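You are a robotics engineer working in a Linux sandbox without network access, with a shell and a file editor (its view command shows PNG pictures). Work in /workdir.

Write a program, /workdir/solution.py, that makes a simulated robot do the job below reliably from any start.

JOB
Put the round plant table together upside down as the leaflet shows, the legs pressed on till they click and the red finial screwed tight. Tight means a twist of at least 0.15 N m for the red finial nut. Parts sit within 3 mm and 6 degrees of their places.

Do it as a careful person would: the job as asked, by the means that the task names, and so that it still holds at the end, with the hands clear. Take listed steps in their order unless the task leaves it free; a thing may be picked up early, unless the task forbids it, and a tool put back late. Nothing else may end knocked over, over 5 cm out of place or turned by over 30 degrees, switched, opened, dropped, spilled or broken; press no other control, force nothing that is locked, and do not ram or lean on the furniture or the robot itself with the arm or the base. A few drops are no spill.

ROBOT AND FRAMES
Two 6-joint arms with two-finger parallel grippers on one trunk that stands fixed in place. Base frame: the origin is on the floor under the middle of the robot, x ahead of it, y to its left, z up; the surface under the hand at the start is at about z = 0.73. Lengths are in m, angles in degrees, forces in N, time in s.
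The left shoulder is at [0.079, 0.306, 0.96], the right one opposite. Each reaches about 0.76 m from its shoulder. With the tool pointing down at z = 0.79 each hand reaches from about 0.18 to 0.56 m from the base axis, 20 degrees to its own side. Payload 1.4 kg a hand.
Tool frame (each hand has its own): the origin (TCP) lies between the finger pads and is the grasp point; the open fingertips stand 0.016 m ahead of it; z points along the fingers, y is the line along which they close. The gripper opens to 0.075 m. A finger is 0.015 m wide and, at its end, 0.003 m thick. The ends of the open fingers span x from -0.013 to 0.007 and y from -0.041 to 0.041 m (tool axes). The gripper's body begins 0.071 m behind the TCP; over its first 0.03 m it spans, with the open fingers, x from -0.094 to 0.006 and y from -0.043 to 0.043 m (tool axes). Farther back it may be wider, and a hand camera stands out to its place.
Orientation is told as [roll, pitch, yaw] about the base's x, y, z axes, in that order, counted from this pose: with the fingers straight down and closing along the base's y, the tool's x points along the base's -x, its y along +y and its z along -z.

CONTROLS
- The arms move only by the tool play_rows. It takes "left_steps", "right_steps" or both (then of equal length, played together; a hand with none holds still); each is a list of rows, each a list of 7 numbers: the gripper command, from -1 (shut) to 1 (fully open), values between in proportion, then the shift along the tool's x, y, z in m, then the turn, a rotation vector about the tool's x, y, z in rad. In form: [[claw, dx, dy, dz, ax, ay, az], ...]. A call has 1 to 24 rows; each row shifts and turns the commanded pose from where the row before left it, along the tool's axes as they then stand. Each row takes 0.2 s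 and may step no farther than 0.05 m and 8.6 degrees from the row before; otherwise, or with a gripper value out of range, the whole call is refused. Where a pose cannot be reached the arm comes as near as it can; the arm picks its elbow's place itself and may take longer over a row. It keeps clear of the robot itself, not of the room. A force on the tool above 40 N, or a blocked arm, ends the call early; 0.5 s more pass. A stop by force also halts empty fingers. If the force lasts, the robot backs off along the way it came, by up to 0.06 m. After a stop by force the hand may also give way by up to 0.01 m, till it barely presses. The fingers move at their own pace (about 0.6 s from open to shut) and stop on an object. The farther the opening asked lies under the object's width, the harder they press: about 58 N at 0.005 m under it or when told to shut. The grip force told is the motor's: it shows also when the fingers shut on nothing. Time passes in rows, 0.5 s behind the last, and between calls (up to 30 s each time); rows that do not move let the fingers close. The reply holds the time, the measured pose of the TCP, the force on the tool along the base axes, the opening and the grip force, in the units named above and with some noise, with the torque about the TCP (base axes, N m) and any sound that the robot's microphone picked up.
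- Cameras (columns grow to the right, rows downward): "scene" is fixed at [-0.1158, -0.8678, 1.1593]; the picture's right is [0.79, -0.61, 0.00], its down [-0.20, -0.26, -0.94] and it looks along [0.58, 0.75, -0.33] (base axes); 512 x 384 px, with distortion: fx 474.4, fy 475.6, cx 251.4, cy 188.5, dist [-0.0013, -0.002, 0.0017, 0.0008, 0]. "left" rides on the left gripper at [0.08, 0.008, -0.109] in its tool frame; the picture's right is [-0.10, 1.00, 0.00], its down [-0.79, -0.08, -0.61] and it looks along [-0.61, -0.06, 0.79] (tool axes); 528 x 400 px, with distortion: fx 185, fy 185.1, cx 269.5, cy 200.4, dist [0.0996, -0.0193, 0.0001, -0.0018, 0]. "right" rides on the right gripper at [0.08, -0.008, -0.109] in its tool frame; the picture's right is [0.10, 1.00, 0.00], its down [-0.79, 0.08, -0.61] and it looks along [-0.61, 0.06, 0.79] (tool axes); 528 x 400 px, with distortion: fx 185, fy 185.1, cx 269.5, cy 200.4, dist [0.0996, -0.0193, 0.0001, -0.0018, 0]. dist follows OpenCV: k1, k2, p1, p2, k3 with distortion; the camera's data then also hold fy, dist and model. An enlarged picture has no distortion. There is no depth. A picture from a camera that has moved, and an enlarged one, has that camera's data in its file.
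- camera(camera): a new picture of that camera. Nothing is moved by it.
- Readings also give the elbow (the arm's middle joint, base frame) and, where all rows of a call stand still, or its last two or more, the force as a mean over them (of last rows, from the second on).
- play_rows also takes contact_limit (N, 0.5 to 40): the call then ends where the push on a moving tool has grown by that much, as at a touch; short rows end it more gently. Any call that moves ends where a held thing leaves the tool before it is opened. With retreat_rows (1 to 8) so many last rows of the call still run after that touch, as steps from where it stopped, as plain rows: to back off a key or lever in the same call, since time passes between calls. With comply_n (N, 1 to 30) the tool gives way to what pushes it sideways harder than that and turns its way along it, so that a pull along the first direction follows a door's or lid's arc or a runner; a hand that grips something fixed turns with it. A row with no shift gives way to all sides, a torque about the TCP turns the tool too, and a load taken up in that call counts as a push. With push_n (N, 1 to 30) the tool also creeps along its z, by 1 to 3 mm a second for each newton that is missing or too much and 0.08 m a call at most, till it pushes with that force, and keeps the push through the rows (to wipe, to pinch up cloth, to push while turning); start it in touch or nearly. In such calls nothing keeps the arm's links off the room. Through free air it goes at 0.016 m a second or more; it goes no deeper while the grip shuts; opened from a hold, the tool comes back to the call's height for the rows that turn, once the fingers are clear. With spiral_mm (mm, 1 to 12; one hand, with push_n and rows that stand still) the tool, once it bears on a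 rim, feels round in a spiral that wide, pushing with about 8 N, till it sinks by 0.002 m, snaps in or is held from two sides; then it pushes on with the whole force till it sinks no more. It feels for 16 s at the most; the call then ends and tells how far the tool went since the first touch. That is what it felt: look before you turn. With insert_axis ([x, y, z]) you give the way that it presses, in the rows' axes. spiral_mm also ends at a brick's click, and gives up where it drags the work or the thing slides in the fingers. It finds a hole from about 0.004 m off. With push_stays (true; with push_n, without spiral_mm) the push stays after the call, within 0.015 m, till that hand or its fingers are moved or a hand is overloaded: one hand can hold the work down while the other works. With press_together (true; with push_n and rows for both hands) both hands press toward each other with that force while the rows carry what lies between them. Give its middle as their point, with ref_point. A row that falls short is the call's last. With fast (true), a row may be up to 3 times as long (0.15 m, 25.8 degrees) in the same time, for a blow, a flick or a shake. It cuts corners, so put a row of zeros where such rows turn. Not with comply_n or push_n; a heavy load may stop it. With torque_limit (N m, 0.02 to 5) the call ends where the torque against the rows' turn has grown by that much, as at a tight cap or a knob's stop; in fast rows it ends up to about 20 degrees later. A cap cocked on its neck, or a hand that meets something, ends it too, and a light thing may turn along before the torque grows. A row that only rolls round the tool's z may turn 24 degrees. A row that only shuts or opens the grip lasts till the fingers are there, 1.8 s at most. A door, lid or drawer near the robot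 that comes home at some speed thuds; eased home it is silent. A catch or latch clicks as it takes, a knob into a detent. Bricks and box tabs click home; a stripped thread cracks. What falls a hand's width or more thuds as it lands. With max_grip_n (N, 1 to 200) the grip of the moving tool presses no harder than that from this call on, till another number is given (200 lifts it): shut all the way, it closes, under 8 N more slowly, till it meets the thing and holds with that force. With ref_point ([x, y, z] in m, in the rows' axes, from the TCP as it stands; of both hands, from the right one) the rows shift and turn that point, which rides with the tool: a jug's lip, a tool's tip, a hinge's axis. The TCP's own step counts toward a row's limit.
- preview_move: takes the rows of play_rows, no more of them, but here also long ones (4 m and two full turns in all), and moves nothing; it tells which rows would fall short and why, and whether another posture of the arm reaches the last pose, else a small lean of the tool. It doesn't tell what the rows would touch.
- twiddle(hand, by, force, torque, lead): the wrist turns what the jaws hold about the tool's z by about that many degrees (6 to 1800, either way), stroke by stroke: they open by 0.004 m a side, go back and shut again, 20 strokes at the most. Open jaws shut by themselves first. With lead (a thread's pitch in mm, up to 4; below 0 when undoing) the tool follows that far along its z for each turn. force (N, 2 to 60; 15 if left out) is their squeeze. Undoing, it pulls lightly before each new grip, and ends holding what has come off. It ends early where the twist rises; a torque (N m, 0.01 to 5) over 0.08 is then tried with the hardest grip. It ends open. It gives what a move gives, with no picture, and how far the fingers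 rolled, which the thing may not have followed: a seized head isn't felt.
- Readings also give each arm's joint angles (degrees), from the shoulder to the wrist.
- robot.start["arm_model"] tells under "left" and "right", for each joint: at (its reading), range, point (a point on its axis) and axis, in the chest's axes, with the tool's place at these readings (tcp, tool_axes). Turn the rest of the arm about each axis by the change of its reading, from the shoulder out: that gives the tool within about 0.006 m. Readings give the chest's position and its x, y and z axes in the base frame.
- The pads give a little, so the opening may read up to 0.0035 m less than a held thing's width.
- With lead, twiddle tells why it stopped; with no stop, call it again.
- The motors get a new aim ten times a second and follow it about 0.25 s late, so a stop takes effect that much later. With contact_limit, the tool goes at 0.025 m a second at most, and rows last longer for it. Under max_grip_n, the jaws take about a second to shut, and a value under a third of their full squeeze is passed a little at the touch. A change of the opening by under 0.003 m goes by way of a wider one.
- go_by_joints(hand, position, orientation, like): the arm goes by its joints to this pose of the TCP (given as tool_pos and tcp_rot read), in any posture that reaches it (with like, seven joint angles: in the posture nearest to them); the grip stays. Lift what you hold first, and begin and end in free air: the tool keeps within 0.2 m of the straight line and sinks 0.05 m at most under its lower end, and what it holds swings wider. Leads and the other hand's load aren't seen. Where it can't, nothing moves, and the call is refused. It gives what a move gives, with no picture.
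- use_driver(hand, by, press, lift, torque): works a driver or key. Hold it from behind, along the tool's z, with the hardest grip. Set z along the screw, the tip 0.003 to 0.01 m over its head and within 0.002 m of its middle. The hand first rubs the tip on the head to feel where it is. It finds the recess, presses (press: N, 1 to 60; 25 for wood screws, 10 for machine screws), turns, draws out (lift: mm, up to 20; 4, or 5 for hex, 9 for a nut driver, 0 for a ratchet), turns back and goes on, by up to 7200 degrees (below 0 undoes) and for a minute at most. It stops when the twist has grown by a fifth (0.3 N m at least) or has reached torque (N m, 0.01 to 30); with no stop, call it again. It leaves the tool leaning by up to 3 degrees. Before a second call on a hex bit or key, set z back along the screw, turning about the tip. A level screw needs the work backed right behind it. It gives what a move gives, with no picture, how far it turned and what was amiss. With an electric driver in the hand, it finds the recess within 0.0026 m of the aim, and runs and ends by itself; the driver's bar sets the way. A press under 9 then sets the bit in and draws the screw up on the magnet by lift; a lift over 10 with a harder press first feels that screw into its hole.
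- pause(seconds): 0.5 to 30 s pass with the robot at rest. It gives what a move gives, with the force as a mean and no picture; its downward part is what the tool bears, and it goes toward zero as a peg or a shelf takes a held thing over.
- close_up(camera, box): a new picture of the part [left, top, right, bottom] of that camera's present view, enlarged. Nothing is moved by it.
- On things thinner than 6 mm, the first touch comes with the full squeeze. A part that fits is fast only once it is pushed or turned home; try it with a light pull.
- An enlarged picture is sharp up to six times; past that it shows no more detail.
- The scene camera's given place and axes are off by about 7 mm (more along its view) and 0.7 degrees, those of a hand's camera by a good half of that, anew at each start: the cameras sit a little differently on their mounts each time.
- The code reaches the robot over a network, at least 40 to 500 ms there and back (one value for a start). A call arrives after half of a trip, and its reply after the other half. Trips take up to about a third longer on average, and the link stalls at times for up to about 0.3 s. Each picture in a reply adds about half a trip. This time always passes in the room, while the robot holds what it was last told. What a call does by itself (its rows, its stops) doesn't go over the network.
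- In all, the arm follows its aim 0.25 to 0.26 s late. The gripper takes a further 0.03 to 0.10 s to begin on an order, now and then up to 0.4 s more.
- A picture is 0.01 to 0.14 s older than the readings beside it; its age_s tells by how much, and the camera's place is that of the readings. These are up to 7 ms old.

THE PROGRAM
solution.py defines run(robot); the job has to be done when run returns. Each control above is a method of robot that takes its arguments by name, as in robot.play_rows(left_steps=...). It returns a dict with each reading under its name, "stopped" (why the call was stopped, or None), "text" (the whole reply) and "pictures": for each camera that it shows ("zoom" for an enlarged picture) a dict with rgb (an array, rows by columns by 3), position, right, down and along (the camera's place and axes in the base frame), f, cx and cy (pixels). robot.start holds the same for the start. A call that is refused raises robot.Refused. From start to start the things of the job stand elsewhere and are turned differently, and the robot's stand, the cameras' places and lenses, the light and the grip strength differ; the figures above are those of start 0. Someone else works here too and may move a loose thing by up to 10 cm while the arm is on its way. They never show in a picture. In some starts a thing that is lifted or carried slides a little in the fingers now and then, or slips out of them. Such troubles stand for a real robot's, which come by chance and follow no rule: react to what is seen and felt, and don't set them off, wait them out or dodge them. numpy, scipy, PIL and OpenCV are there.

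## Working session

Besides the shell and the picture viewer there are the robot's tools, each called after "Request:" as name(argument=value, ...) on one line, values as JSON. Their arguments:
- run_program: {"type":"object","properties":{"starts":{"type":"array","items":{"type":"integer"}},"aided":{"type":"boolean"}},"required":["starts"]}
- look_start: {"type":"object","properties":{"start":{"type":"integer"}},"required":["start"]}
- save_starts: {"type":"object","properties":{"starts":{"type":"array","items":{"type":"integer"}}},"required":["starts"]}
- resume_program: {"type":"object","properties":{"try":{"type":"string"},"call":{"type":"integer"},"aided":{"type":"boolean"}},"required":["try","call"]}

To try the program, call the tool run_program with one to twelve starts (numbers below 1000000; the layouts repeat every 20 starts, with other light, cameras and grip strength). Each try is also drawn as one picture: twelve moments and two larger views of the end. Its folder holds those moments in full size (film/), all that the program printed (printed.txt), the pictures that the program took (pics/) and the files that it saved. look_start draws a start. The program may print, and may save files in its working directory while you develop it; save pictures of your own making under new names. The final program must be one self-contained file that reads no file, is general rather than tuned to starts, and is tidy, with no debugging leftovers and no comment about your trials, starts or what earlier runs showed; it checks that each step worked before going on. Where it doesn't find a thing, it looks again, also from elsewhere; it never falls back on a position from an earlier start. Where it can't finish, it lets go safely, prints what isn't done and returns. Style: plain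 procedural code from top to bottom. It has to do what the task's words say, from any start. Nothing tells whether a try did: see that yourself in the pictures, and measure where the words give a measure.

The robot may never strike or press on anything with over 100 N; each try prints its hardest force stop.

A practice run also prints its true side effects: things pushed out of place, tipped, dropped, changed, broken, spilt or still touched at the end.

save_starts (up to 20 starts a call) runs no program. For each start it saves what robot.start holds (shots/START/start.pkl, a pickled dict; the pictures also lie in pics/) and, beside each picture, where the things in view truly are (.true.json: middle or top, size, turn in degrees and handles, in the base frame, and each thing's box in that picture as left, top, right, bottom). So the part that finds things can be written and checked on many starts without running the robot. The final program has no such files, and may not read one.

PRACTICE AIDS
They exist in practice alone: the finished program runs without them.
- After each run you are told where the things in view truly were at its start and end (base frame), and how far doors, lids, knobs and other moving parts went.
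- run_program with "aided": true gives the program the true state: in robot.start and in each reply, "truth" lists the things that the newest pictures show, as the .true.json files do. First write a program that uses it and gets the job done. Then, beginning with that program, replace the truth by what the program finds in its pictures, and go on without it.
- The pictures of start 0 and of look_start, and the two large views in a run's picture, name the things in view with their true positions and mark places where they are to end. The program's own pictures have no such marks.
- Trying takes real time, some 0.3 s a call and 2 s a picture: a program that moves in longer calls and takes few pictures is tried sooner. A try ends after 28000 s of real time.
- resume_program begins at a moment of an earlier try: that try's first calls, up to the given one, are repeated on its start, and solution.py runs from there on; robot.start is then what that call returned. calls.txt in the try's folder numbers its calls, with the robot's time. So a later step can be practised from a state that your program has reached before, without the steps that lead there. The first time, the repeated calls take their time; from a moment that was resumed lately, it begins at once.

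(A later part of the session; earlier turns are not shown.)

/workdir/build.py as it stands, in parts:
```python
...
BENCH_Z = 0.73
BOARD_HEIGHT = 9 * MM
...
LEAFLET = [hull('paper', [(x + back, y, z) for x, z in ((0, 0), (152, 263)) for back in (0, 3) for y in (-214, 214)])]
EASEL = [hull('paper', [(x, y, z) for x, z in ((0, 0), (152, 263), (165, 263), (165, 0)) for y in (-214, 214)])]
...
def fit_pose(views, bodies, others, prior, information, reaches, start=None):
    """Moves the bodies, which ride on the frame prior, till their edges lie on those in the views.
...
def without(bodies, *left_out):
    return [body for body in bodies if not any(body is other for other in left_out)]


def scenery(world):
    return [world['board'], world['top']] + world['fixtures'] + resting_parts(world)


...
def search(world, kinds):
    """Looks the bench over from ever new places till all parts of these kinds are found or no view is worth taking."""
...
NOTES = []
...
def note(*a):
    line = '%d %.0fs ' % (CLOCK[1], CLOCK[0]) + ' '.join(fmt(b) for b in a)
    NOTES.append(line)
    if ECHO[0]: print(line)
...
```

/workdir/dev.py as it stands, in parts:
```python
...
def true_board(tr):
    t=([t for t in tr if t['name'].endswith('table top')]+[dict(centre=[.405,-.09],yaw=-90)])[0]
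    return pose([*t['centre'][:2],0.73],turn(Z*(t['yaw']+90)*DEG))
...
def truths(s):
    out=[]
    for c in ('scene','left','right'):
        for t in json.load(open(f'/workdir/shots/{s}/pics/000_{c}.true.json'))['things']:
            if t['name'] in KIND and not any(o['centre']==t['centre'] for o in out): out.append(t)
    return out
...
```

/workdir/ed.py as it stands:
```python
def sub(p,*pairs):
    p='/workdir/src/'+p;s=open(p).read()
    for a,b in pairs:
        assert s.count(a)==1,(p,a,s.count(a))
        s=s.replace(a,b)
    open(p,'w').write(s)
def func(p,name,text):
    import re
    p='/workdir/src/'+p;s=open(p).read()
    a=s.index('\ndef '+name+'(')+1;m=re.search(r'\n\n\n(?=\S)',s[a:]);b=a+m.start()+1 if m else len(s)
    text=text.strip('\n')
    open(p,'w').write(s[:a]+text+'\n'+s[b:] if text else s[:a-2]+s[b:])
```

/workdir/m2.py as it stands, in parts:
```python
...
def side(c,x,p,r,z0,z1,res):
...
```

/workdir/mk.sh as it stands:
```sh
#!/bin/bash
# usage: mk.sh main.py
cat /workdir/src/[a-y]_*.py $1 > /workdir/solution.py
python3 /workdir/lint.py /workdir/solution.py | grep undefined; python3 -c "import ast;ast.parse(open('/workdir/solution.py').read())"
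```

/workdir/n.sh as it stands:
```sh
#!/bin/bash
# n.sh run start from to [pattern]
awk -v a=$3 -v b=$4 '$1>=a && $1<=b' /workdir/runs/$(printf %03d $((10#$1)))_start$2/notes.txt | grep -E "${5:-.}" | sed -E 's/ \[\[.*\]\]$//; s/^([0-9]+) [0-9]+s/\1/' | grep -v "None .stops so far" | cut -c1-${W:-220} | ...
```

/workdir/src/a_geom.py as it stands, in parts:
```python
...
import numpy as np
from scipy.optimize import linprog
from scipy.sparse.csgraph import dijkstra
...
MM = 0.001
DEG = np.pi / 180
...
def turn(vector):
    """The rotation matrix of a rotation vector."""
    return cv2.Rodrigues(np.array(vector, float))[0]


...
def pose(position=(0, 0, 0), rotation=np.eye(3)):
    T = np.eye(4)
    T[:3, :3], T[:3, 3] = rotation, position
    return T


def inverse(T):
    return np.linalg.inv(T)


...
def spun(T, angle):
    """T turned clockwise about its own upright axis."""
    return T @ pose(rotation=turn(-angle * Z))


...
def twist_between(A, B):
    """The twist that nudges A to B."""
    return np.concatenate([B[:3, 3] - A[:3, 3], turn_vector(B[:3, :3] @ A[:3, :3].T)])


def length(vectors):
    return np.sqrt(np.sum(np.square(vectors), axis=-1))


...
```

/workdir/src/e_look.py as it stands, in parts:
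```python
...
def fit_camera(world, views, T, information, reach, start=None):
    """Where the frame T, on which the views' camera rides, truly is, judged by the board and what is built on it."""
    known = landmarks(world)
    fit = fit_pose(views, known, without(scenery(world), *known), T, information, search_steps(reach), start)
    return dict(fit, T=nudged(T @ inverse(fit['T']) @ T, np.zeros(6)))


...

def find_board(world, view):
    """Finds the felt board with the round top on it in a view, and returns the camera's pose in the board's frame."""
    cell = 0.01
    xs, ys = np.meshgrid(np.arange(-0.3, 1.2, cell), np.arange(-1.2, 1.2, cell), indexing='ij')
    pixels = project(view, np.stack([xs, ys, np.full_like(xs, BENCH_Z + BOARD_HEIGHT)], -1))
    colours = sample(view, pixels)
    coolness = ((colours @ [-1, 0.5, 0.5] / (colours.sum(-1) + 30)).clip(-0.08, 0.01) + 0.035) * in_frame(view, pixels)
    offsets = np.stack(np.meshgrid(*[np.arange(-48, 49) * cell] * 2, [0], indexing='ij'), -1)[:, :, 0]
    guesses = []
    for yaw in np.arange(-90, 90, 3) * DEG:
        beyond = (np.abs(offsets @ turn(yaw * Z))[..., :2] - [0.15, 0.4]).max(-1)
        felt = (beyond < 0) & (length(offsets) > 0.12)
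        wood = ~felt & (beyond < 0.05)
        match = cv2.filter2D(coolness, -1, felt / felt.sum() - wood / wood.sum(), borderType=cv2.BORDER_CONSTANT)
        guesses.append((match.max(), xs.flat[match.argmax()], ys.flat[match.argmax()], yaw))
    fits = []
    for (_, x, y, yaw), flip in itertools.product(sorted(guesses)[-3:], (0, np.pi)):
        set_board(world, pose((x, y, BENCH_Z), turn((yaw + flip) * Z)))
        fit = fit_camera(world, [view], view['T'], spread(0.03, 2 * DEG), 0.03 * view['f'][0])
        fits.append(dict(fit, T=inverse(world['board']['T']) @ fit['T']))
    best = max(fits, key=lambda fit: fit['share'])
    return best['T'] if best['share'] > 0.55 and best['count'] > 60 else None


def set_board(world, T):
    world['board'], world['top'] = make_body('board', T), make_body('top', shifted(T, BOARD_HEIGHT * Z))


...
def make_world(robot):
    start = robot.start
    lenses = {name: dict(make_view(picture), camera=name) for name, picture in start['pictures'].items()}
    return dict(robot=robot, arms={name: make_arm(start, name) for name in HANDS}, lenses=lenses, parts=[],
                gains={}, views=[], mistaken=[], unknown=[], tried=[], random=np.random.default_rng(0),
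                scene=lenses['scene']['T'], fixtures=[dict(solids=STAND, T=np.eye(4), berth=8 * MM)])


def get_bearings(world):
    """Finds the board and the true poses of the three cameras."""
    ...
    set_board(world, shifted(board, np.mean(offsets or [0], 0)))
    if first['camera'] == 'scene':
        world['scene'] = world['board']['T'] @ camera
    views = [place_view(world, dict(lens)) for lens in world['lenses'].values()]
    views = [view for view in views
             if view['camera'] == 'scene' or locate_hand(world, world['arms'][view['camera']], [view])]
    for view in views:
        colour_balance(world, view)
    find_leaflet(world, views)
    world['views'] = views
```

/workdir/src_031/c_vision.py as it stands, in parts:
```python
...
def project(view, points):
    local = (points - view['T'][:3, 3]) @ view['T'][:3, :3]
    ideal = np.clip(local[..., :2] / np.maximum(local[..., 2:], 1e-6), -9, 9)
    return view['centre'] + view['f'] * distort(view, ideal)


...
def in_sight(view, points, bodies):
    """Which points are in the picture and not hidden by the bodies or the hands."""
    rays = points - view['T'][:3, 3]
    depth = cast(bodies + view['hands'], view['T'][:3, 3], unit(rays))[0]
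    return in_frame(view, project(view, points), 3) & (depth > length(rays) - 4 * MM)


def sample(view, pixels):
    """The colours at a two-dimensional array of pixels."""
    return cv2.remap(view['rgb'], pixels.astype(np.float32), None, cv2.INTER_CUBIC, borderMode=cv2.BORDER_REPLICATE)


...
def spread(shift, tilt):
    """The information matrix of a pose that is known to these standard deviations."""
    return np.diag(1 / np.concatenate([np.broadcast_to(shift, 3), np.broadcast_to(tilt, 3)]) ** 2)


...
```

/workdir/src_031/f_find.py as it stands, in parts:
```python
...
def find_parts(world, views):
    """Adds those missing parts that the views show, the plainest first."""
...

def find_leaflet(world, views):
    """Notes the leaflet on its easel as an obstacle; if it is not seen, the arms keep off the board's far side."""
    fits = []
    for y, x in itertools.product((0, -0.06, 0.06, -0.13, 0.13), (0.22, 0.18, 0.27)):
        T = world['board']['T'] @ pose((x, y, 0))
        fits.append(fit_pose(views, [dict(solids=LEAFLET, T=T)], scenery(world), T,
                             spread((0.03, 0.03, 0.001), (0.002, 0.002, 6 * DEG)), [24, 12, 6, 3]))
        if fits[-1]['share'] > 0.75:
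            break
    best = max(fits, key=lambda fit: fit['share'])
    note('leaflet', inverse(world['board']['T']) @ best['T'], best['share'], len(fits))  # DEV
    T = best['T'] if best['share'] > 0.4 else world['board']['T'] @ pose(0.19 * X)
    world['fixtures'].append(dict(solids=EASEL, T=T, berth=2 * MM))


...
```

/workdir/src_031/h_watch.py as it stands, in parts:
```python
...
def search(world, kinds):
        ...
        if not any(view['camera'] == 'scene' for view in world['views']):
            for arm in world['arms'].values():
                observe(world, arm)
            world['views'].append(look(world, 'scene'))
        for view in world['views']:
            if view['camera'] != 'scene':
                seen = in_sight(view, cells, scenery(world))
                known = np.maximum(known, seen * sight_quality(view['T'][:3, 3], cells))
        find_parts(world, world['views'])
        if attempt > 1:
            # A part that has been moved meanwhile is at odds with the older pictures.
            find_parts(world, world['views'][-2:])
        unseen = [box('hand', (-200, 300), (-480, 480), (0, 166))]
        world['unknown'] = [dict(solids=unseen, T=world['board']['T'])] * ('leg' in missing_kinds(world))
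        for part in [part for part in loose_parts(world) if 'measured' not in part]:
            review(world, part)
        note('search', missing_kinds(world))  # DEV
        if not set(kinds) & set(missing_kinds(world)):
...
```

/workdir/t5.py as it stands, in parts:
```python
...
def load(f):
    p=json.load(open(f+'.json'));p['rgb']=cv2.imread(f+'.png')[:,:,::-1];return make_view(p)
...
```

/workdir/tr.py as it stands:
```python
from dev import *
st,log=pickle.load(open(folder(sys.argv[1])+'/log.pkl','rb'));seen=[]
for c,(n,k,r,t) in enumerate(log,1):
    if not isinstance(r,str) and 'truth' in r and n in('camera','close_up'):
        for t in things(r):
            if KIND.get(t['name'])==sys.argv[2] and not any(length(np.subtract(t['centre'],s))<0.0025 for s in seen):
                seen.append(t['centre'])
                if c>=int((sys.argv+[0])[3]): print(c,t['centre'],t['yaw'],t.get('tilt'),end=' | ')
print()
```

```bash
cd /workdir; export OMP_NUM_THREADS=1; mkdir -p st; python3 - <<'E'
import glob,pickle,re,os,shutil
for f in glob.glob('shots/*/start.pkl'): shutil.copy(f,'st/%s.pkl'%f.split('/')[1])
for f in sorted(glob.glob('runs/*/log.pkl')):
    s=re.search(r'start(\d+)',f)[1]
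    if not os.path.exists('st/%s.pkl'%s):
        try: st=pickle.load(open(f,'rb'))[0]
        except Exception: continue
        if isinstance(st,dict) and 'arm_model' in st and len(st['pictures'])==3: pickle.dump(st,open('st/%s.pkl'%s,'wb'))
print(len(os.listdir('st')))
E
sed -n '1,30p' src/a_geom.py; sed -n '/^def in_sight/,/^def /p' src/c_vision.py; cat > /tmp/e.py <<'E'
from ed import *
func('e_look.py','find_board','''def board_guesses(world, view):
    """Poses of the board, the likeliest first: they have cool felt within its outline and warm wood round it."""
    cell = 0.01
    grid = np.meshgrid(np.arange(-0.3, 1.2, cell), np.arange(-1.2, 1.2, cell), [BENCH_Z], indexing='ij')
    points = np.stack(grid, -1)[:, :, 0]
    colours = sample(view, project(view, points + BOARD_HEIGHT * Z))
    seen = in_sight(view, points.reshape(-1, 3) + BOARD_HEIGHT * Z, world['fixtures']).reshape(points.shape[:2])
    coolness = ((colours @ [-1, 0.5, 0.5] / (colours.sum(-1) + 30)).clip(-0.08, 0.01) + 0.035) * seen
    offsets = np.stack(np.meshgrid(*[np.arange(-48, 49) * cell] * 2, [0], indexing='ij'), -1)[:, :, 0]
    yaws, matches = np.arange(-90, 90, 3) * DEG, []
    for yaw in yaws:
        beyond = (np.abs(offsets @ turn(yaw * Z))[..., :2] - [0.15, 0.4]).max(-1)
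        felt = (beyond < 0) & (length(offsets) > 0.12)
        wood = ~felt & (beyond < 0.05)
        matches.append(cv2.filter2D(coolness, -1, felt / felt.sum() - wood / wood.sum(), borderType=cv2.BORDER_CONSTANT))
    peaks = np.argwhere((matches == maximum_filter(matches, 5)) & (matches > 0.4 * np.max(matches)))
    return [pose(points[i, j], turn(yaws[k] * Z)) for k, i, j in sorted(peaks, key=lambda at: -matches[at[0]][at[1], at[2]])]


def find_board(world, view):
    """Finds the felt board with the round top on it in a view, and returns the camera's pose in the board's frame."""
    fits = [dict(share=0)]
    for guess in board_guesses(world, view)[:10]:
        for angle in np.array([0, 180, -3, 177, 3, 183]) * DEG:
            set_board(world, spun(guess, angle))
            fit = fit_camera(world, [view], view['T'], spread(0.03, 2 * DEG), 0.03 * view['f'][0])
            fits += [dict(fit, T=inverse(world['board']['T']) @ fit['T'])] * int(fit['count'] > 60)
        if max(fit['share'] for fit in fits) > 0.7:
            break
    best = max(fits, key=lambda fit: fit['share'])
    note('board', best['share'], len(fits), [fit['share'] for fit in fits[-6:]])  # DEV
    return best['T'] if best['share'] > 0.55 else None
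''')
sub('a_geom.py',('from scipy.optimize','from scipy.ndimage import maximum_filter\nfrom scipy.optimize'))
E
PYTHONPATH=/workdir python3 /tmp/e.py; cat > t65.py <<'E'
from dev import *
from multiprocessing import Pool
def one(s):
    st=pickle.load(open(f'st/{s}.pkl','rb'));NOTES.clear();t=time.time()
    w=make_world(types.SimpleNamespace(start=st))
    try: get_bearings(w)
    except Exception as e: return s,None,NOTES[:1]
    tw_=twist_between(true_board(truths(s%20)),w['board']['T'])
    b=[n for n in NOTES if ' board ' in n][0].split();l=[n for n in NOTES if 'leaflet' in n][0]
    return s,dict(share=float(b[3]),n=int(b[4]),off=length(tw_[:3])/MM,yaw=tw_[5]/DEG,views=len(w['views']),leaf=float(l.split()[-2]),L=inverse(w['board']['T'])@w['fixtures'][1]['T'],t=time.time()-t),NOTES[:]
if __name__=='__main__':
    S=[int(a) for a in sys.argv[1:]] or sorted(int(f[:-4]) for f in os.listdir('st'))
    R=Pool(2).map(one,S,1);pickle.dump(R,open('/tmp/R.pkl','wb'))
    ok=[r for r in R if r[1]]
    for s,r,n in R:
        if not r: print(s,'FAIL',n);continue
        med=np.median([q[1]['L'][:2,3] for q in ok if q[0]%20==s%20],0);e=length(r['L'][:2,3]-med)/MM
        if r['share']<0.72 or r['n']>7 or r['off']>25 or abs(r['yaw'])>2 or r['views']<3 or e>15 or len(S)<10: print(s,' '.join('%s %.2f'%(k,v) for k,v in r.items() if k!='L'),'leaf err %.0f'%e)
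    print(len(R),np.percentile([r[1]['share'] for r in ok],[0,5,50]),np.percentile([r[1]['t'] for r in ok],[50,100]))
E
timeout 560 python3 t65.py
```

```text
137
"""Puts the round plant table together upside down, in the order of its leaflet.

Every part, the parts board and the hands have a solid model. Poses are found by fitting the edges of these models
to the pictures. The parts board is the reference: each picture of a hand camera tells where that hand truly is, and
this feeds a running calibration of the arm.
"""
import itertools
from contextlib import suppress

import cv2
import numpy as np
from scipy.optimize import linprog
from scipy.sparse.csgraph import dijkstra
from scipy.spatial import ConvexHull

MM = 0.001
DEG = np.pi / 180
X, Y, Z = np.eye(3)
HANDS = ('left', 'right')


class Setback(Exception):
    """A step did not work out; the job goes on from what is seen then."""


class Stop(Setback):
    """The robot ended a move early."""


# ---------------------------------------------------------------------------------------------------------- poses
def in_sight(view, points, bodies):
    """Which points are in the picture and not hidden by the bodies or the hands."""
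    rays = points - view['T'][:3, 3]
    depth = cast(bodies + view['hands'], view['T'][:3, 3], unit(rays))[0]
    return in_frame(view, project(view, points), 3) & (depth > length(rays) - 4 * MM)


def sample(view, pixels):
13 share 0.84 n 7.00 off 2.08 yaw -0.03 views 2.00 leaf 0.90 t 2.46 leaf err 0
15 share 0.84 n 7.00 off 1.43 yaw 0.23 views 2.00 leaf 0.88 t 2.25 leaf err 4
55 share 0.83 n 7.00 off 1.65 yaw 0.13 views 2.00 leaf 0.92 t 2.33 leaf err 2
80 share 0.82 n 7.00 off 0.91 yaw -0.04 views 2.00 leaf 0.84 t 2.36 leaf err 1
91 share 0.81 n 7.00 off 1.25 yaw -0.01 views 2.00 leaf 0.91 t 2.36 leaf err 1
92 share 0.84 n 7.00 off 1.24 yaw -0.02 views 3.00 leaf 0.76 t 1.32 leaf err 16
98 share 0.78 n 19.00 off 2.05 yaw 0.18 views 3.00 leaf 0.87 t 2.17 leaf err 2
118 share 0.70 n 57.00 off 2.09 yaw -0.08 views 3.00 leaf 0.87 t 3.92 leaf err 0
120 share 0.83 n 7.00 off 2.72 yaw 0.13 views 2.00 leaf 0.92 t 1.95 leaf err 6
204 share 0.82 n 7.00 off 3.45 yaw 0.55 views 2.00 leaf 0.90 t 3.30 leaf err 1
211 share 0.82 n 7.00 off 0.49 yaw 0.26 views 2.00 leaf 0.90 t 2.34 leaf err 2
228 share 0.68 n 55.00 off 0.16 yaw 0.27 views 3.00 leaf 0.81 t 3.83 leaf err 3
231 share 0.78 n 7.00 off 1.04 yaw 0.05 views 2.00 leaf 0.90 t 2.28 leaf err 1
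235 share 0.85 n 7.00 off 0.48 yaw -0.16 views 2.00 leaf 0.78 t 2.46 leaf err 98
1002 share 0.80 n 7.00 off 2.64 yaw -0.40 views 2.00 leaf 0.90 t 2.37 leaf err 1
1013 share 0.81 n 7.00 off 5.51 yaw 0.30 views 2.00 leaf 0.89 t 3.35 leaf err 2
1015 share 0.84 n 7.00 off 2.70 yaw 0.22 views 3.00 leaf 0.65 t 1.68 leaf err 53
137 [0.68 0.78 0.82] [1.47 3.92]
```

```bash
cd /workdir; export OMP_NUM_THREADS=1; cat > /tmp/e.py <<'E'
from ed import *
func('f_find.py','find_leaflet','''def find_leaflet(world, views):
    """Notes the leaflet on its easel as an obstacle; if it is not seen, the arms keep off the board's far side."""
    fits = world['fixtures'][1:] or [dict(T=world['board']['T'] @ pose(0.19 * X), share=0.4)]
    for yaw, y, x in itertools.product((0, 12, -12), (0, -0.06, 0.06, -0.13, 0.13), (0.22, 0.18, 0.26)):
        if fits[-1]['share'] > 0.82:
            break
        T = world['board']['T'] @ pose((x, y, 0), turn(yaw * DEG * Z))
        fit = fit_pose(views, [dict(solids=LEAFLET, T=T)], without(scenery(world), fits[0]), T,
                       spread((0.03, 0.03, 0.001), (0.002, 0.002, 6 * DEG)), [24, 12, 6, 3, 3])
        fits += [fit] * int(fit['count'] > 60)
    best = max(fits, key=lambda fit: fit['share'])
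    note('leaflet', inverse(world['board']['T']) @ best['T'], best.get('count'), best['share'], len(fits))  # DEV
    world['fixtures'][1:] = [dict(solids=EASEL, T=best['T'], berth=2 * MM, share=best['share'])]
''')
sub('h_watch.py',('''        find_parts(world, world['views'])
        if attempt > 1:''','''        if attempt % 4 == 1:
            find_leaflet(world, world['views'][-4:])
        find_parts(world, world['views'])
        if attempt > 1:'''))
sub('e_look.py',('''    yaws, matches = np.arange(-90, 90, 3) * DEG, []
    for yaw in yaws:''','''    yaws, kernels = np.arange(-90, 90, 3) * DEG, []
    for yaw in yaws:'''),
('''        matches.append(cv2.filter2D(coolness, -1, felt / felt.sum() - wood / wood.sum(), borderType=cv2.BORDER_CONSTANT))
    peaks = np.argwhere((matches == maximum_filter(matches, 5)) & (matches > 0.4 * np.max(matches)))
    return [pose(points[i, j], turn(yaws[k] * Z)) for k, i, j in sorted(peaks, key=lambda at: -matches[at[0]][at[1], at[2]])]
''','''        kernels.append(felt / felt.sum() - wood / wood.sum())
    match = np.array([cv2.filter2D(coolness, -1, kernel, borderType=cv2.BORDER_CONSTANT) for kernel in kernels])
    peaks = np.argwhere((match == maximum_filter(match, 5)) & (match > 0.4 * match.max()))
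    return [pose(points[i, j], turn(yaws[k] * Z)) for k, i, j in sorted(peaks, key=lambda peak: -match[tuple(peak)])]
'''))
E
PYTHONPATH=/workdir python3 /tmp/e.py; sed -i "s/ or r\['views'\]<3 or e>15/ or r['leaf']<0.82 or e>12/" t65.py; timeout 560 python3 t65.py; python3 - <<'E'
import pickle,numpy as np
R=pickle.load(open('/tmp/R.pkl','rb'))
print(np.percentile([float([n for n in r[2] if 'leaflet' in n][0].split()[-3]) for r in R],[0,5,50]))
E
```

```text
9 share 0.79 n 7.00 off 3.00 yaw 0.02 views 3.00 leaf 0.82 t 2.88 leaf err 1
76 share 0.82 n 7.00 off 6.57 yaw 1.23 views 3.00 leaf 0.79 t 2.53 leaf err 2
89 share 0.81 n 7.00 off 3.12 yaw -0.07 views 3.00 leaf 0.78 t 3.13 leaf err 1
98 share 0.78 n 19.00 off 2.05 yaw 0.18 views 3.00 leaf 0.87 t 2.09 leaf err 2
109 share 0.80 n 7.00 off 4.88 yaw -0.36 views 3.00 leaf 0.79 t 3.13 leaf err 0
118 share 0.70 n 57.00 off 2.09 yaw -0.08 views 3.00 leaf 0.86 t 3.88 leaf err 1
228 share 0.68 n 55.00 off 0.16 yaw 0.27 views 3.00 leaf 0.81 t 4.93 leaf err 3
236 share 0.78 n 7.00 off 8.88 yaw 1.30 views 3.00 leaf 0.79 t 2.39 leaf err 4
1017 share 0.79 n 7.00 off 2.86 yaw 0.25 views 3.00 leaf 0.81 t 2.68 leaf err 0
137 [0.68 0.78 0.82] [1.45 4.93]
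[ 69.1 116.6 156. ]
```

```bash
cd /workdir; export OMP_NUM_THREADS=1; python3 tr.py 033:225 foot 2; a=$(grep "SETBACK the fingers missed the foot" runs/033_start225/notes.txt | head -1 | cut -d' ' -f1); W=200 H=42 ./n.sh 033 225 $((a-22)) $((a+5)); grep "plan foot" runs/033_start225/notes.txt | tail -2
```

```text
587 [0.466, 0.351, 0.778] -105.0 179 | 589 [0.39, 0.239, 0.785] 45.0 92 | 599 [0.39, 0.235, 0.753] 41.0 90 | 607 [0.39, 0.236, 0.79] 41.0 90 | 609 [0.567, -0.145, 0.957] -9.0 1 | 611 [0.567, -0.146, 0.932] -9.0 1 | 627 [0.565, -0.145, 0.927] -9.0 1 | 649 [0.567, -0.148, 0.928] -10.0 2 | 676 [0.565, -0.147, 0.912] -8.0 0 | 695 [0.45, 0.152, 0.784] 176.0 0 | 697 [0.566, -0.03, 0.956] -153.0 0 | 699 [0.561, -0.03, 0.928] -154.0 1 | 706 [0.563, -0.027, 0.912] -154.0 0 | 719 [0.528, 0.115, 0.785] 118.0 1 | 721 [0.446, -0.153, 0.955] 133.0 0 | 723 [0.445, -0.152, 0.926] 133.0 1 | 729 [0.445, -0.149, 0.912] 133.0 0 | 748 [0.725, -0.003, 0.74] 124.0 0 | 
724   home 1 (-1.1 0.6 -2.4) 1.75
725   home 2 (-0.1 0.5 0.0) 0.825
726 press 3 (-0.0 -0.0 -1.0) [(-1.4 0.7 1.2)] (0.6 0.4 2.8)
727 press 0 (-0.0 -0.0 -5.0) [(-1.5 -0.3 -1.6)] (0.2 -0.1 6.3)
729 locate right [0.5 -0.9 0.1|0.04 -0.10 0.04] 0.861 824 0.182
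729 top [-0.0 0.1 0.0|0.00 0.00 -0.00] [-0.2 -0.3 9.0|0.00 0.00 1.07] 0.874 654 1
729 grip [-0.0 0.0 0.0|0.14 -0.59 -0.11] 0.837 [0.931 0.927 0.803 0.928 0.761 0.926] 36 26.9
729 final foot [(-0.5 -0.0 -0.4)]
733 locate right [0.3 -1.3 0.3|-0.05 -0.02 0.11] 0.862 923 0.234
733 top [0.0 0.1 -0.0|0.00 0.00 -0.03] [-0.2 -0.2 9.0|0.00 0.00 1.04] 0.883 801 1
733 confirm foot [(-0.3 -0.0 -0.2)] 0.908 0.904 0.927
733 ===== foot <674.5 12.8 730.9 yaw 0.2 tilt 0.8>
733 plan foot 5.41 64
733 plan foot 5.41 64
737 locate left [-1.1 -0.9 1.4|0.08 0.14 0.08] 0.745 216 0.271
738 locate left [0.2 0.5 -0.1|-0.08 -0.10 -0.09] 0.734 212 0.0854
738 examine foot <674.5 12.8 730.9 yaw 0.2 tilt 0.8> -> foot <674.5 13.5 730.0 yaw -0.5 tilt 0.3> True 0.917 40.3 0.683 0 0.707 0 [1.18 1.18 1.18 1.18 1.18 1.15 1.15 1.16 1.16 1.18 1.17 1.16 1.16 0.98
739   home 0 (-3.9 -3.0 -1.6) 4.03
740   home 1 (0.8 -1.2 1.3) 1.84
741   home 2 (-0.3 0.6 0.4) 0.362
742   home 0 (-0.7 -0.2 -0.1) 0.285
743 closed 0 37.6 [2.0 -1.3 0.1|-0.10 -0.11 0.03]
746 SETBACK the fingers missed the foot
746 ===== foot <674.5 13.5 730.0 yaw 0.2 tilt 0.3>
746 plan foot 6.24 66
746 plan foot 6.24 66
748 locate left [-0.9 -1.0 0.9|0.17 0.23 0.13] 0.757 218 0.272
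749 locate left [0.0 0.6 0.1|-0.07 -0.13 -0.03] 0.687 197 0.0814
749 examine foot <674.5 13.5 730.0 yaw 0.2 tilt 0.3> -> foot <727.5 -8.0 730.0 yaw -7.8 tilt 0.7> True 0.886 46.1 0.382 0 1 0 [0.263 0.263 0.414 1.05 1.06 1.05 1.07 1.05 1.05 1.06 1.06 1.06 1.06 0.602
750 locate left [-0.0 0.0 0.0|-0.00 -0.01 0.01] 0.176 30.6 0.0571
750 top [0.0 0.0 0.0|0.00 0.00 0.00] [-0.2 -0.2 9.0|0.00 0.00 1.04] 0 0 17
750 locate left [0.3 0.1 -0.2|-0.00 -0.12 -0.11] 0.219 38.7 0.0571
750 examine foot <727.5 -8.0 730.0 yaw 0.2 tilt 0.7> -> foot <725.3 -7.2 727.2 yaw 0.2 tilt 0.4> True 0.894 61.7 0.494 0 1 0 [1.11 1.07]
750 SETBACK no grip leads the foot to its place
750 ===== foot <725.3 -7.2 727.2 yaw 0.2 tilt 0.4>
751 locate left [0.0 -0.0 -0.0|0.00 0.00 0.00] 0.18 33.7 0.0571
751 top [0.0 0.0 0.0|0.00 0.00 0.00] [-0.2 -0.2 9.0|0.00 0.00 1.04] 0 0 17
751 locate left [0.1 0.0 -0.0|0.03 -0.02 0.04] 0.179 33.2 0.0571
751 examine foot <725.3 -7.2 727.2 yaw 0.2 tilt 0.4> -> foot <724.7 -6.9 724.8 yaw 0.3 tilt 0.3> True 0.882 60 0.626 0 1 0 [1.02 1.1]
751 SETBACK no grip leads the foot to its place
751 ===== foot <724.7 -6.9 724.8 yaw 0.3 tilt 0.3>
746 1267s plan foot 6.24 66 [[left 52 0 0 7 4.15] [left 52 2.09]]
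746 1267s plan foot 6.24 66 [[left 52 0 0 7 4.15] [left 52 2.09]]
```

```bash
cd /workdir; export OMP_NUM_THREADS=1; a=$(grep "SETBACK the nut is not down" runs/033_start224/notes.txt | head -1 | cut -d' ' -f1); W=120 H=42 ./n.sh 033 224 $((a-20)) $((a+22)) "wind|rises|final|SETB|top"; a=$(grep "SETBACK the rail does" runs/033_start224/notes.txt | head -1 | cut -d' ' -f1);  W=140 H=42 ./n.sh 033 224 $((a-90)) $((a)) "press 4|grip|plan"; python3 tr.py 033:224 rail 2
```

```text
499 wind 153 0.00277 <1.9 0.7 -1.4 yaw -153.0 tilt 0.2>
500 wind 157 0.144 <0.5 0.9 -2.0 yaw -155.5 tilt 0.3>
501 wind 161 0.221 <0.9 0.8 -1.8 yaw -159.6 tilt 0.3>
502 wind 165 0.255 <0.7 1.0 -2.1 yaw -163.1 tilt 0.4>
503 wind 169 0.253 <0.7 0.6 -2.0 yaw -167.1 tilt 0.4>
504 wind 173 0.224 <0.7 0.5 -2.0 yaw -171.4 tilt 0.5>
505 wind 177 0.236 <0.5 0.5 -2.0 yaw -175.2 tilt 0.3>
512 wind 4 0.114 <-1.2 1.1 -2.2 yaw -2.8 tilt 0.3>
513 wind 8 0.214 <-0.9 1.2 -2.3 yaw -6.6 tilt 0.6>
514 wind 12 0.185 <-1.4 1.6 -1.0 yaw -10.8 tilt 0.6>
514 rises [0.0818 0.159 0.192 0.19 0.161 0.173 0.0513 0.151 0.122]
518 top [-0.0 -0.0 -0.0|0.00 0.00 -0.11] [0.9 -0.1 9.0|0.00 0.00 -0.42] 0.864 624 1
518 final tight 0.137 2.17e+03 (-0.2 -0.1 -0.3) 0.916
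518 SETBACK the nut is not down and tight
520 top [-0.1 0.0 0.0|-0.00 -0.00 -0.08] [0.8 -0.1 9.0|-0.00 -0.00 -0.50] 0.872 318 1
523 TEXT play_rows stopped in row 3 (right hand): the torque grew by the amount asked; the commanded pose is now the mea
525 wind 6.24 0.0302 <-0.7 0.8 -0.7 yaw -6.2 tilt 0.6>
526 wind 10.2 0.333 <-0.5 0.3 -1.4 yaw -8.3 tilt 0.4>
527 wind 14.2 0.34 <-1.3 0.4 -1.3 yaw -11.8 tilt 0.4>
527 rises [0.27 0.278]
531 top [-0.0 -0.0 -0.0|-0.00 0.00 0.03] [0.8 -0.1 9.0|-0.00 0.00 -0.47] 0.864 603 1
531 final tight 0.274 2.18e+03 (-0.1 0.0 -0.4) 0.921
38 grip [2.6 -0.3 -3.8|-2.17 5.13 -1.06] 0.877 [0.977 0.995] 93 12.2
38 grip purchase 148 False
38 plan rail 1 1
42 grip [0.2 -0.1 -0.2|-0.04 0.36 0.13] 0.825 [1.02 1.02 1.02] 97.3 12.2
50 press 4 (-0.0 -0.0 -1.0) [(-1.0 -1.5 15.1) (-1.1 -1.5 14.4)] (3.7 3.4 11.0)
53 grip [0.2 -0.0 -0.2|-0.01 0.29 0.17] 0.822 [1.02 1.02 0.987] 97 12.2
61 press 4 (-0.0 -0.0 -1.0) [(-2.2 -0.2 14.9) (-2.3 -0.2 14.2)] (-3.0 -0.3 9.1)
64 grip [0.5 -0.1 -0.4|-0.04 0.61 0.15] 0.824 [1.01 1.01 0.942 0.933] 97.3 12.2
72 press 4 (-0.0 -0.0 -1.0) [(0.7 -0.3 14.7) (0.6 -0.3 14.4)] (-2.3 0.8 9.4)
75 grip [0.3 -0.1 -0.2|0.20 0.31 0.02] 0.823 [1.03 1.03 0.957 0.923] 97.1 12.2
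83 press 4 (-0.0 -0.0 -1.0) [(0.5 -1.4 16.3) (0.5 -1.4 15.5)] (-4.8 -2.0 8.8)
86 grip [0.2 -0.0 -0.2|-0.06 0.23 0.02] 0.825 [1.03 1.03 0.939 1.01] 97.3 12.2
94 press 4 (-0.0 -0.0 -1.0) [(0.0 -2.0 15.6) (0.1 -2.0 15.0)] (1.2 1.6 9.6)
97 grip [0.1 -0.0 -0.0|0.11 0.09 -0.02] 0.825 [1.02 1.03 0.944 0.911] 97.4 12.2
105 press 4 (-0.0 -0.0 -1.0) [(-0.6 -1.1 14.2) (-0.6 -1.1 13.5)] (-1.7 -0.3 7.7)
108 grip [-5.0 0.4 5.3|1.84 -1.47 0.63] 0.918 [1.03 0.986 0.956 1.06] 104 12.2
114 press 4 (-0.0 -0.0 -1.0) [(-0.0 2.5 7.8) (-0.5 2.5 7.6)] (-4.6 -0.5 6.5)
118 grip [-0.1 0.0 0.0|-0.01 -0.05 -0.05] 0.921 [1.14] 111 12.2
122 press 4 (-0.0 -0.0 -1.0) [(0.4 -2.1 8.7) (0.4 -2.1 8.4)] (1.5 0.5 6.6)
125 plan rail 3.08 3
38 [0.219, -0.238, 0.788] 18.0 7 | 40 [0.471, -0.09, 0.808] 89.0 5 | 42 [0.464, -0.087, 0.782] 89.0 5 | 64 [0.466, -0.086, 0.785] 90.0 4 | 118 [0.465, -0.088, 0.79] 91.0 0 | 127 [0.308, 0.062, 0.781] 62.0 1 | 137 [0.308, 0.063, 0.754] 62.0 0 | 144 [0.31, 0.064, 0.794] 62.0 0 | 146 [0.466, -0.091, 0.811] 90.0 1 | 148 [0.464, -0.092, 0.788] 90.0 1 | 157 [0.465, -0.09, 0.77] 90.0 0 | 169 [0.424, -0.481, 0.794] 113.0 0 | 171 [0.403, -0.033, 0.812] 180.0 1 | 174 [0.402, -0.032, 0.785] -180.0 1 | 179 [0.405, -0.031, 0.77] -180.0 0 | 192 [0.485, -0.247, 0.792] -163.0 0 | 194 [0.407, -0.149, 0.803] -180.0 1 | 196 [0.405, -0.15, 0.779] 180.0 1 | 202 [0.405, -0.151, 0.77] 180.0 0 | 217 [0.546, -0.333, 0.792] -91.0 1 | 219 [0.346, -0.092, 0.811] -90.0 0 | 221 [0.343, -0.092, 0.787] -90.0 0 | 228 [0.345, -0.091, 0.77] -90.0 0 | 
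```

```bash
cd /workdir && export OMP_NUM_THREADS=1 && python3 final.py /tmp/final.py; python3 lint.py /tmp/final.py; wc /tmp/final.py; grep -n "TENON_SPAN\|def finger\|finger(" /tmp/final.py; awk 'length>120' /tmp/final.py | wc -l; ls src; cat final.py; cat main.py 2>/dev/null || cat src/main.py
```

```text
unused globals: ['TENON_SPAN', 'finger']
duplicates: set()
2424 lines; over 120: 0 max 120
note( 0; keep( 0; DEV 0; pickle 0; truth 0; open( 0; unused globals: ['TENON_SPAN', 'finger']
duplicates: set()
  2423  16274 126064 /tmp/final.py
229:TENON_SPAN = 60 * np.sqrt(2)
231:    hole(5.2, (side * TENON_SPAN, 0), z) for side in (-1, 1) for z in (0, 12)]
261:def finger(side):
290:FINGERS = {side: finger(side) for side in (-1, 1)}
0
a_geom.py
b_shapes.py
c_vision.py
d_arm.py
e_look.py
f_find.py
g_plan.py
h_watch.py
i_work.py
y_dev.py
"""Builds the tidy solution.py from src/ (no dev lines)."""
import glob, re, subprocess, sys
out = []
for f in sorted(glob.glob('/workdir/src/[a-x]_*.py')):
    dedent = False
    for line in open(f).read().split('\n')[:-1]:
        if line.rstrip().endswith('# DEV'):
            dedent = line.strip().startswith('if hasattr')
            continue
        out.append(line[4:] if dedent else line)
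        dedent = False
job = open('/workdir/main.py').read().split('\ndef run(')[0].replace('def job(', 'def run(')
text = '\n'.join(out) + '\n' + job.rstrip('\n') + '\n'
path = sys.argv[1] if len(sys.argv) > 1 else '/workdir/solution.py'
open(path, 'w').write(text)
subprocess.run(['python3', '/workdir/lint.py', path, '-'])
lines = text.split('\n')
print(len(lines), 'lines; over 120:', sum(len(l) > 120 for l in lines), 'max', max(map(len, lines)))
for w in ('note(', 'keep(', 'DEV', 'pickle', 'truth', 'open('):
    print(w, len(re.findall(r'\b' + re.escape(w), text)), end='; ')


def job(robot):
    world = make_world(robot)
    try:
        get_bearings(world)
    except Setback as setback:
        print('Nothing is done:', setback)
        return
    reset_aims(world)
    search(world, KIT)
    assemble(world)
    left = still_to_do(world) + ([] if clear_hands(world) else ['clearing the hands'])
    print('Not done: ' + ', '.join(left) if left else 'The table is put together.')

def run(robot):
    dev_run(job, robot)
```

```bash
cd /workdir && ./mk.sh main.py && cp -r src src_033 && wc -l solution.py && df -h /workdir | tail -1
```

```text
2516 solution.py
/dev/vda        252G   11G   71G  13% /
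```

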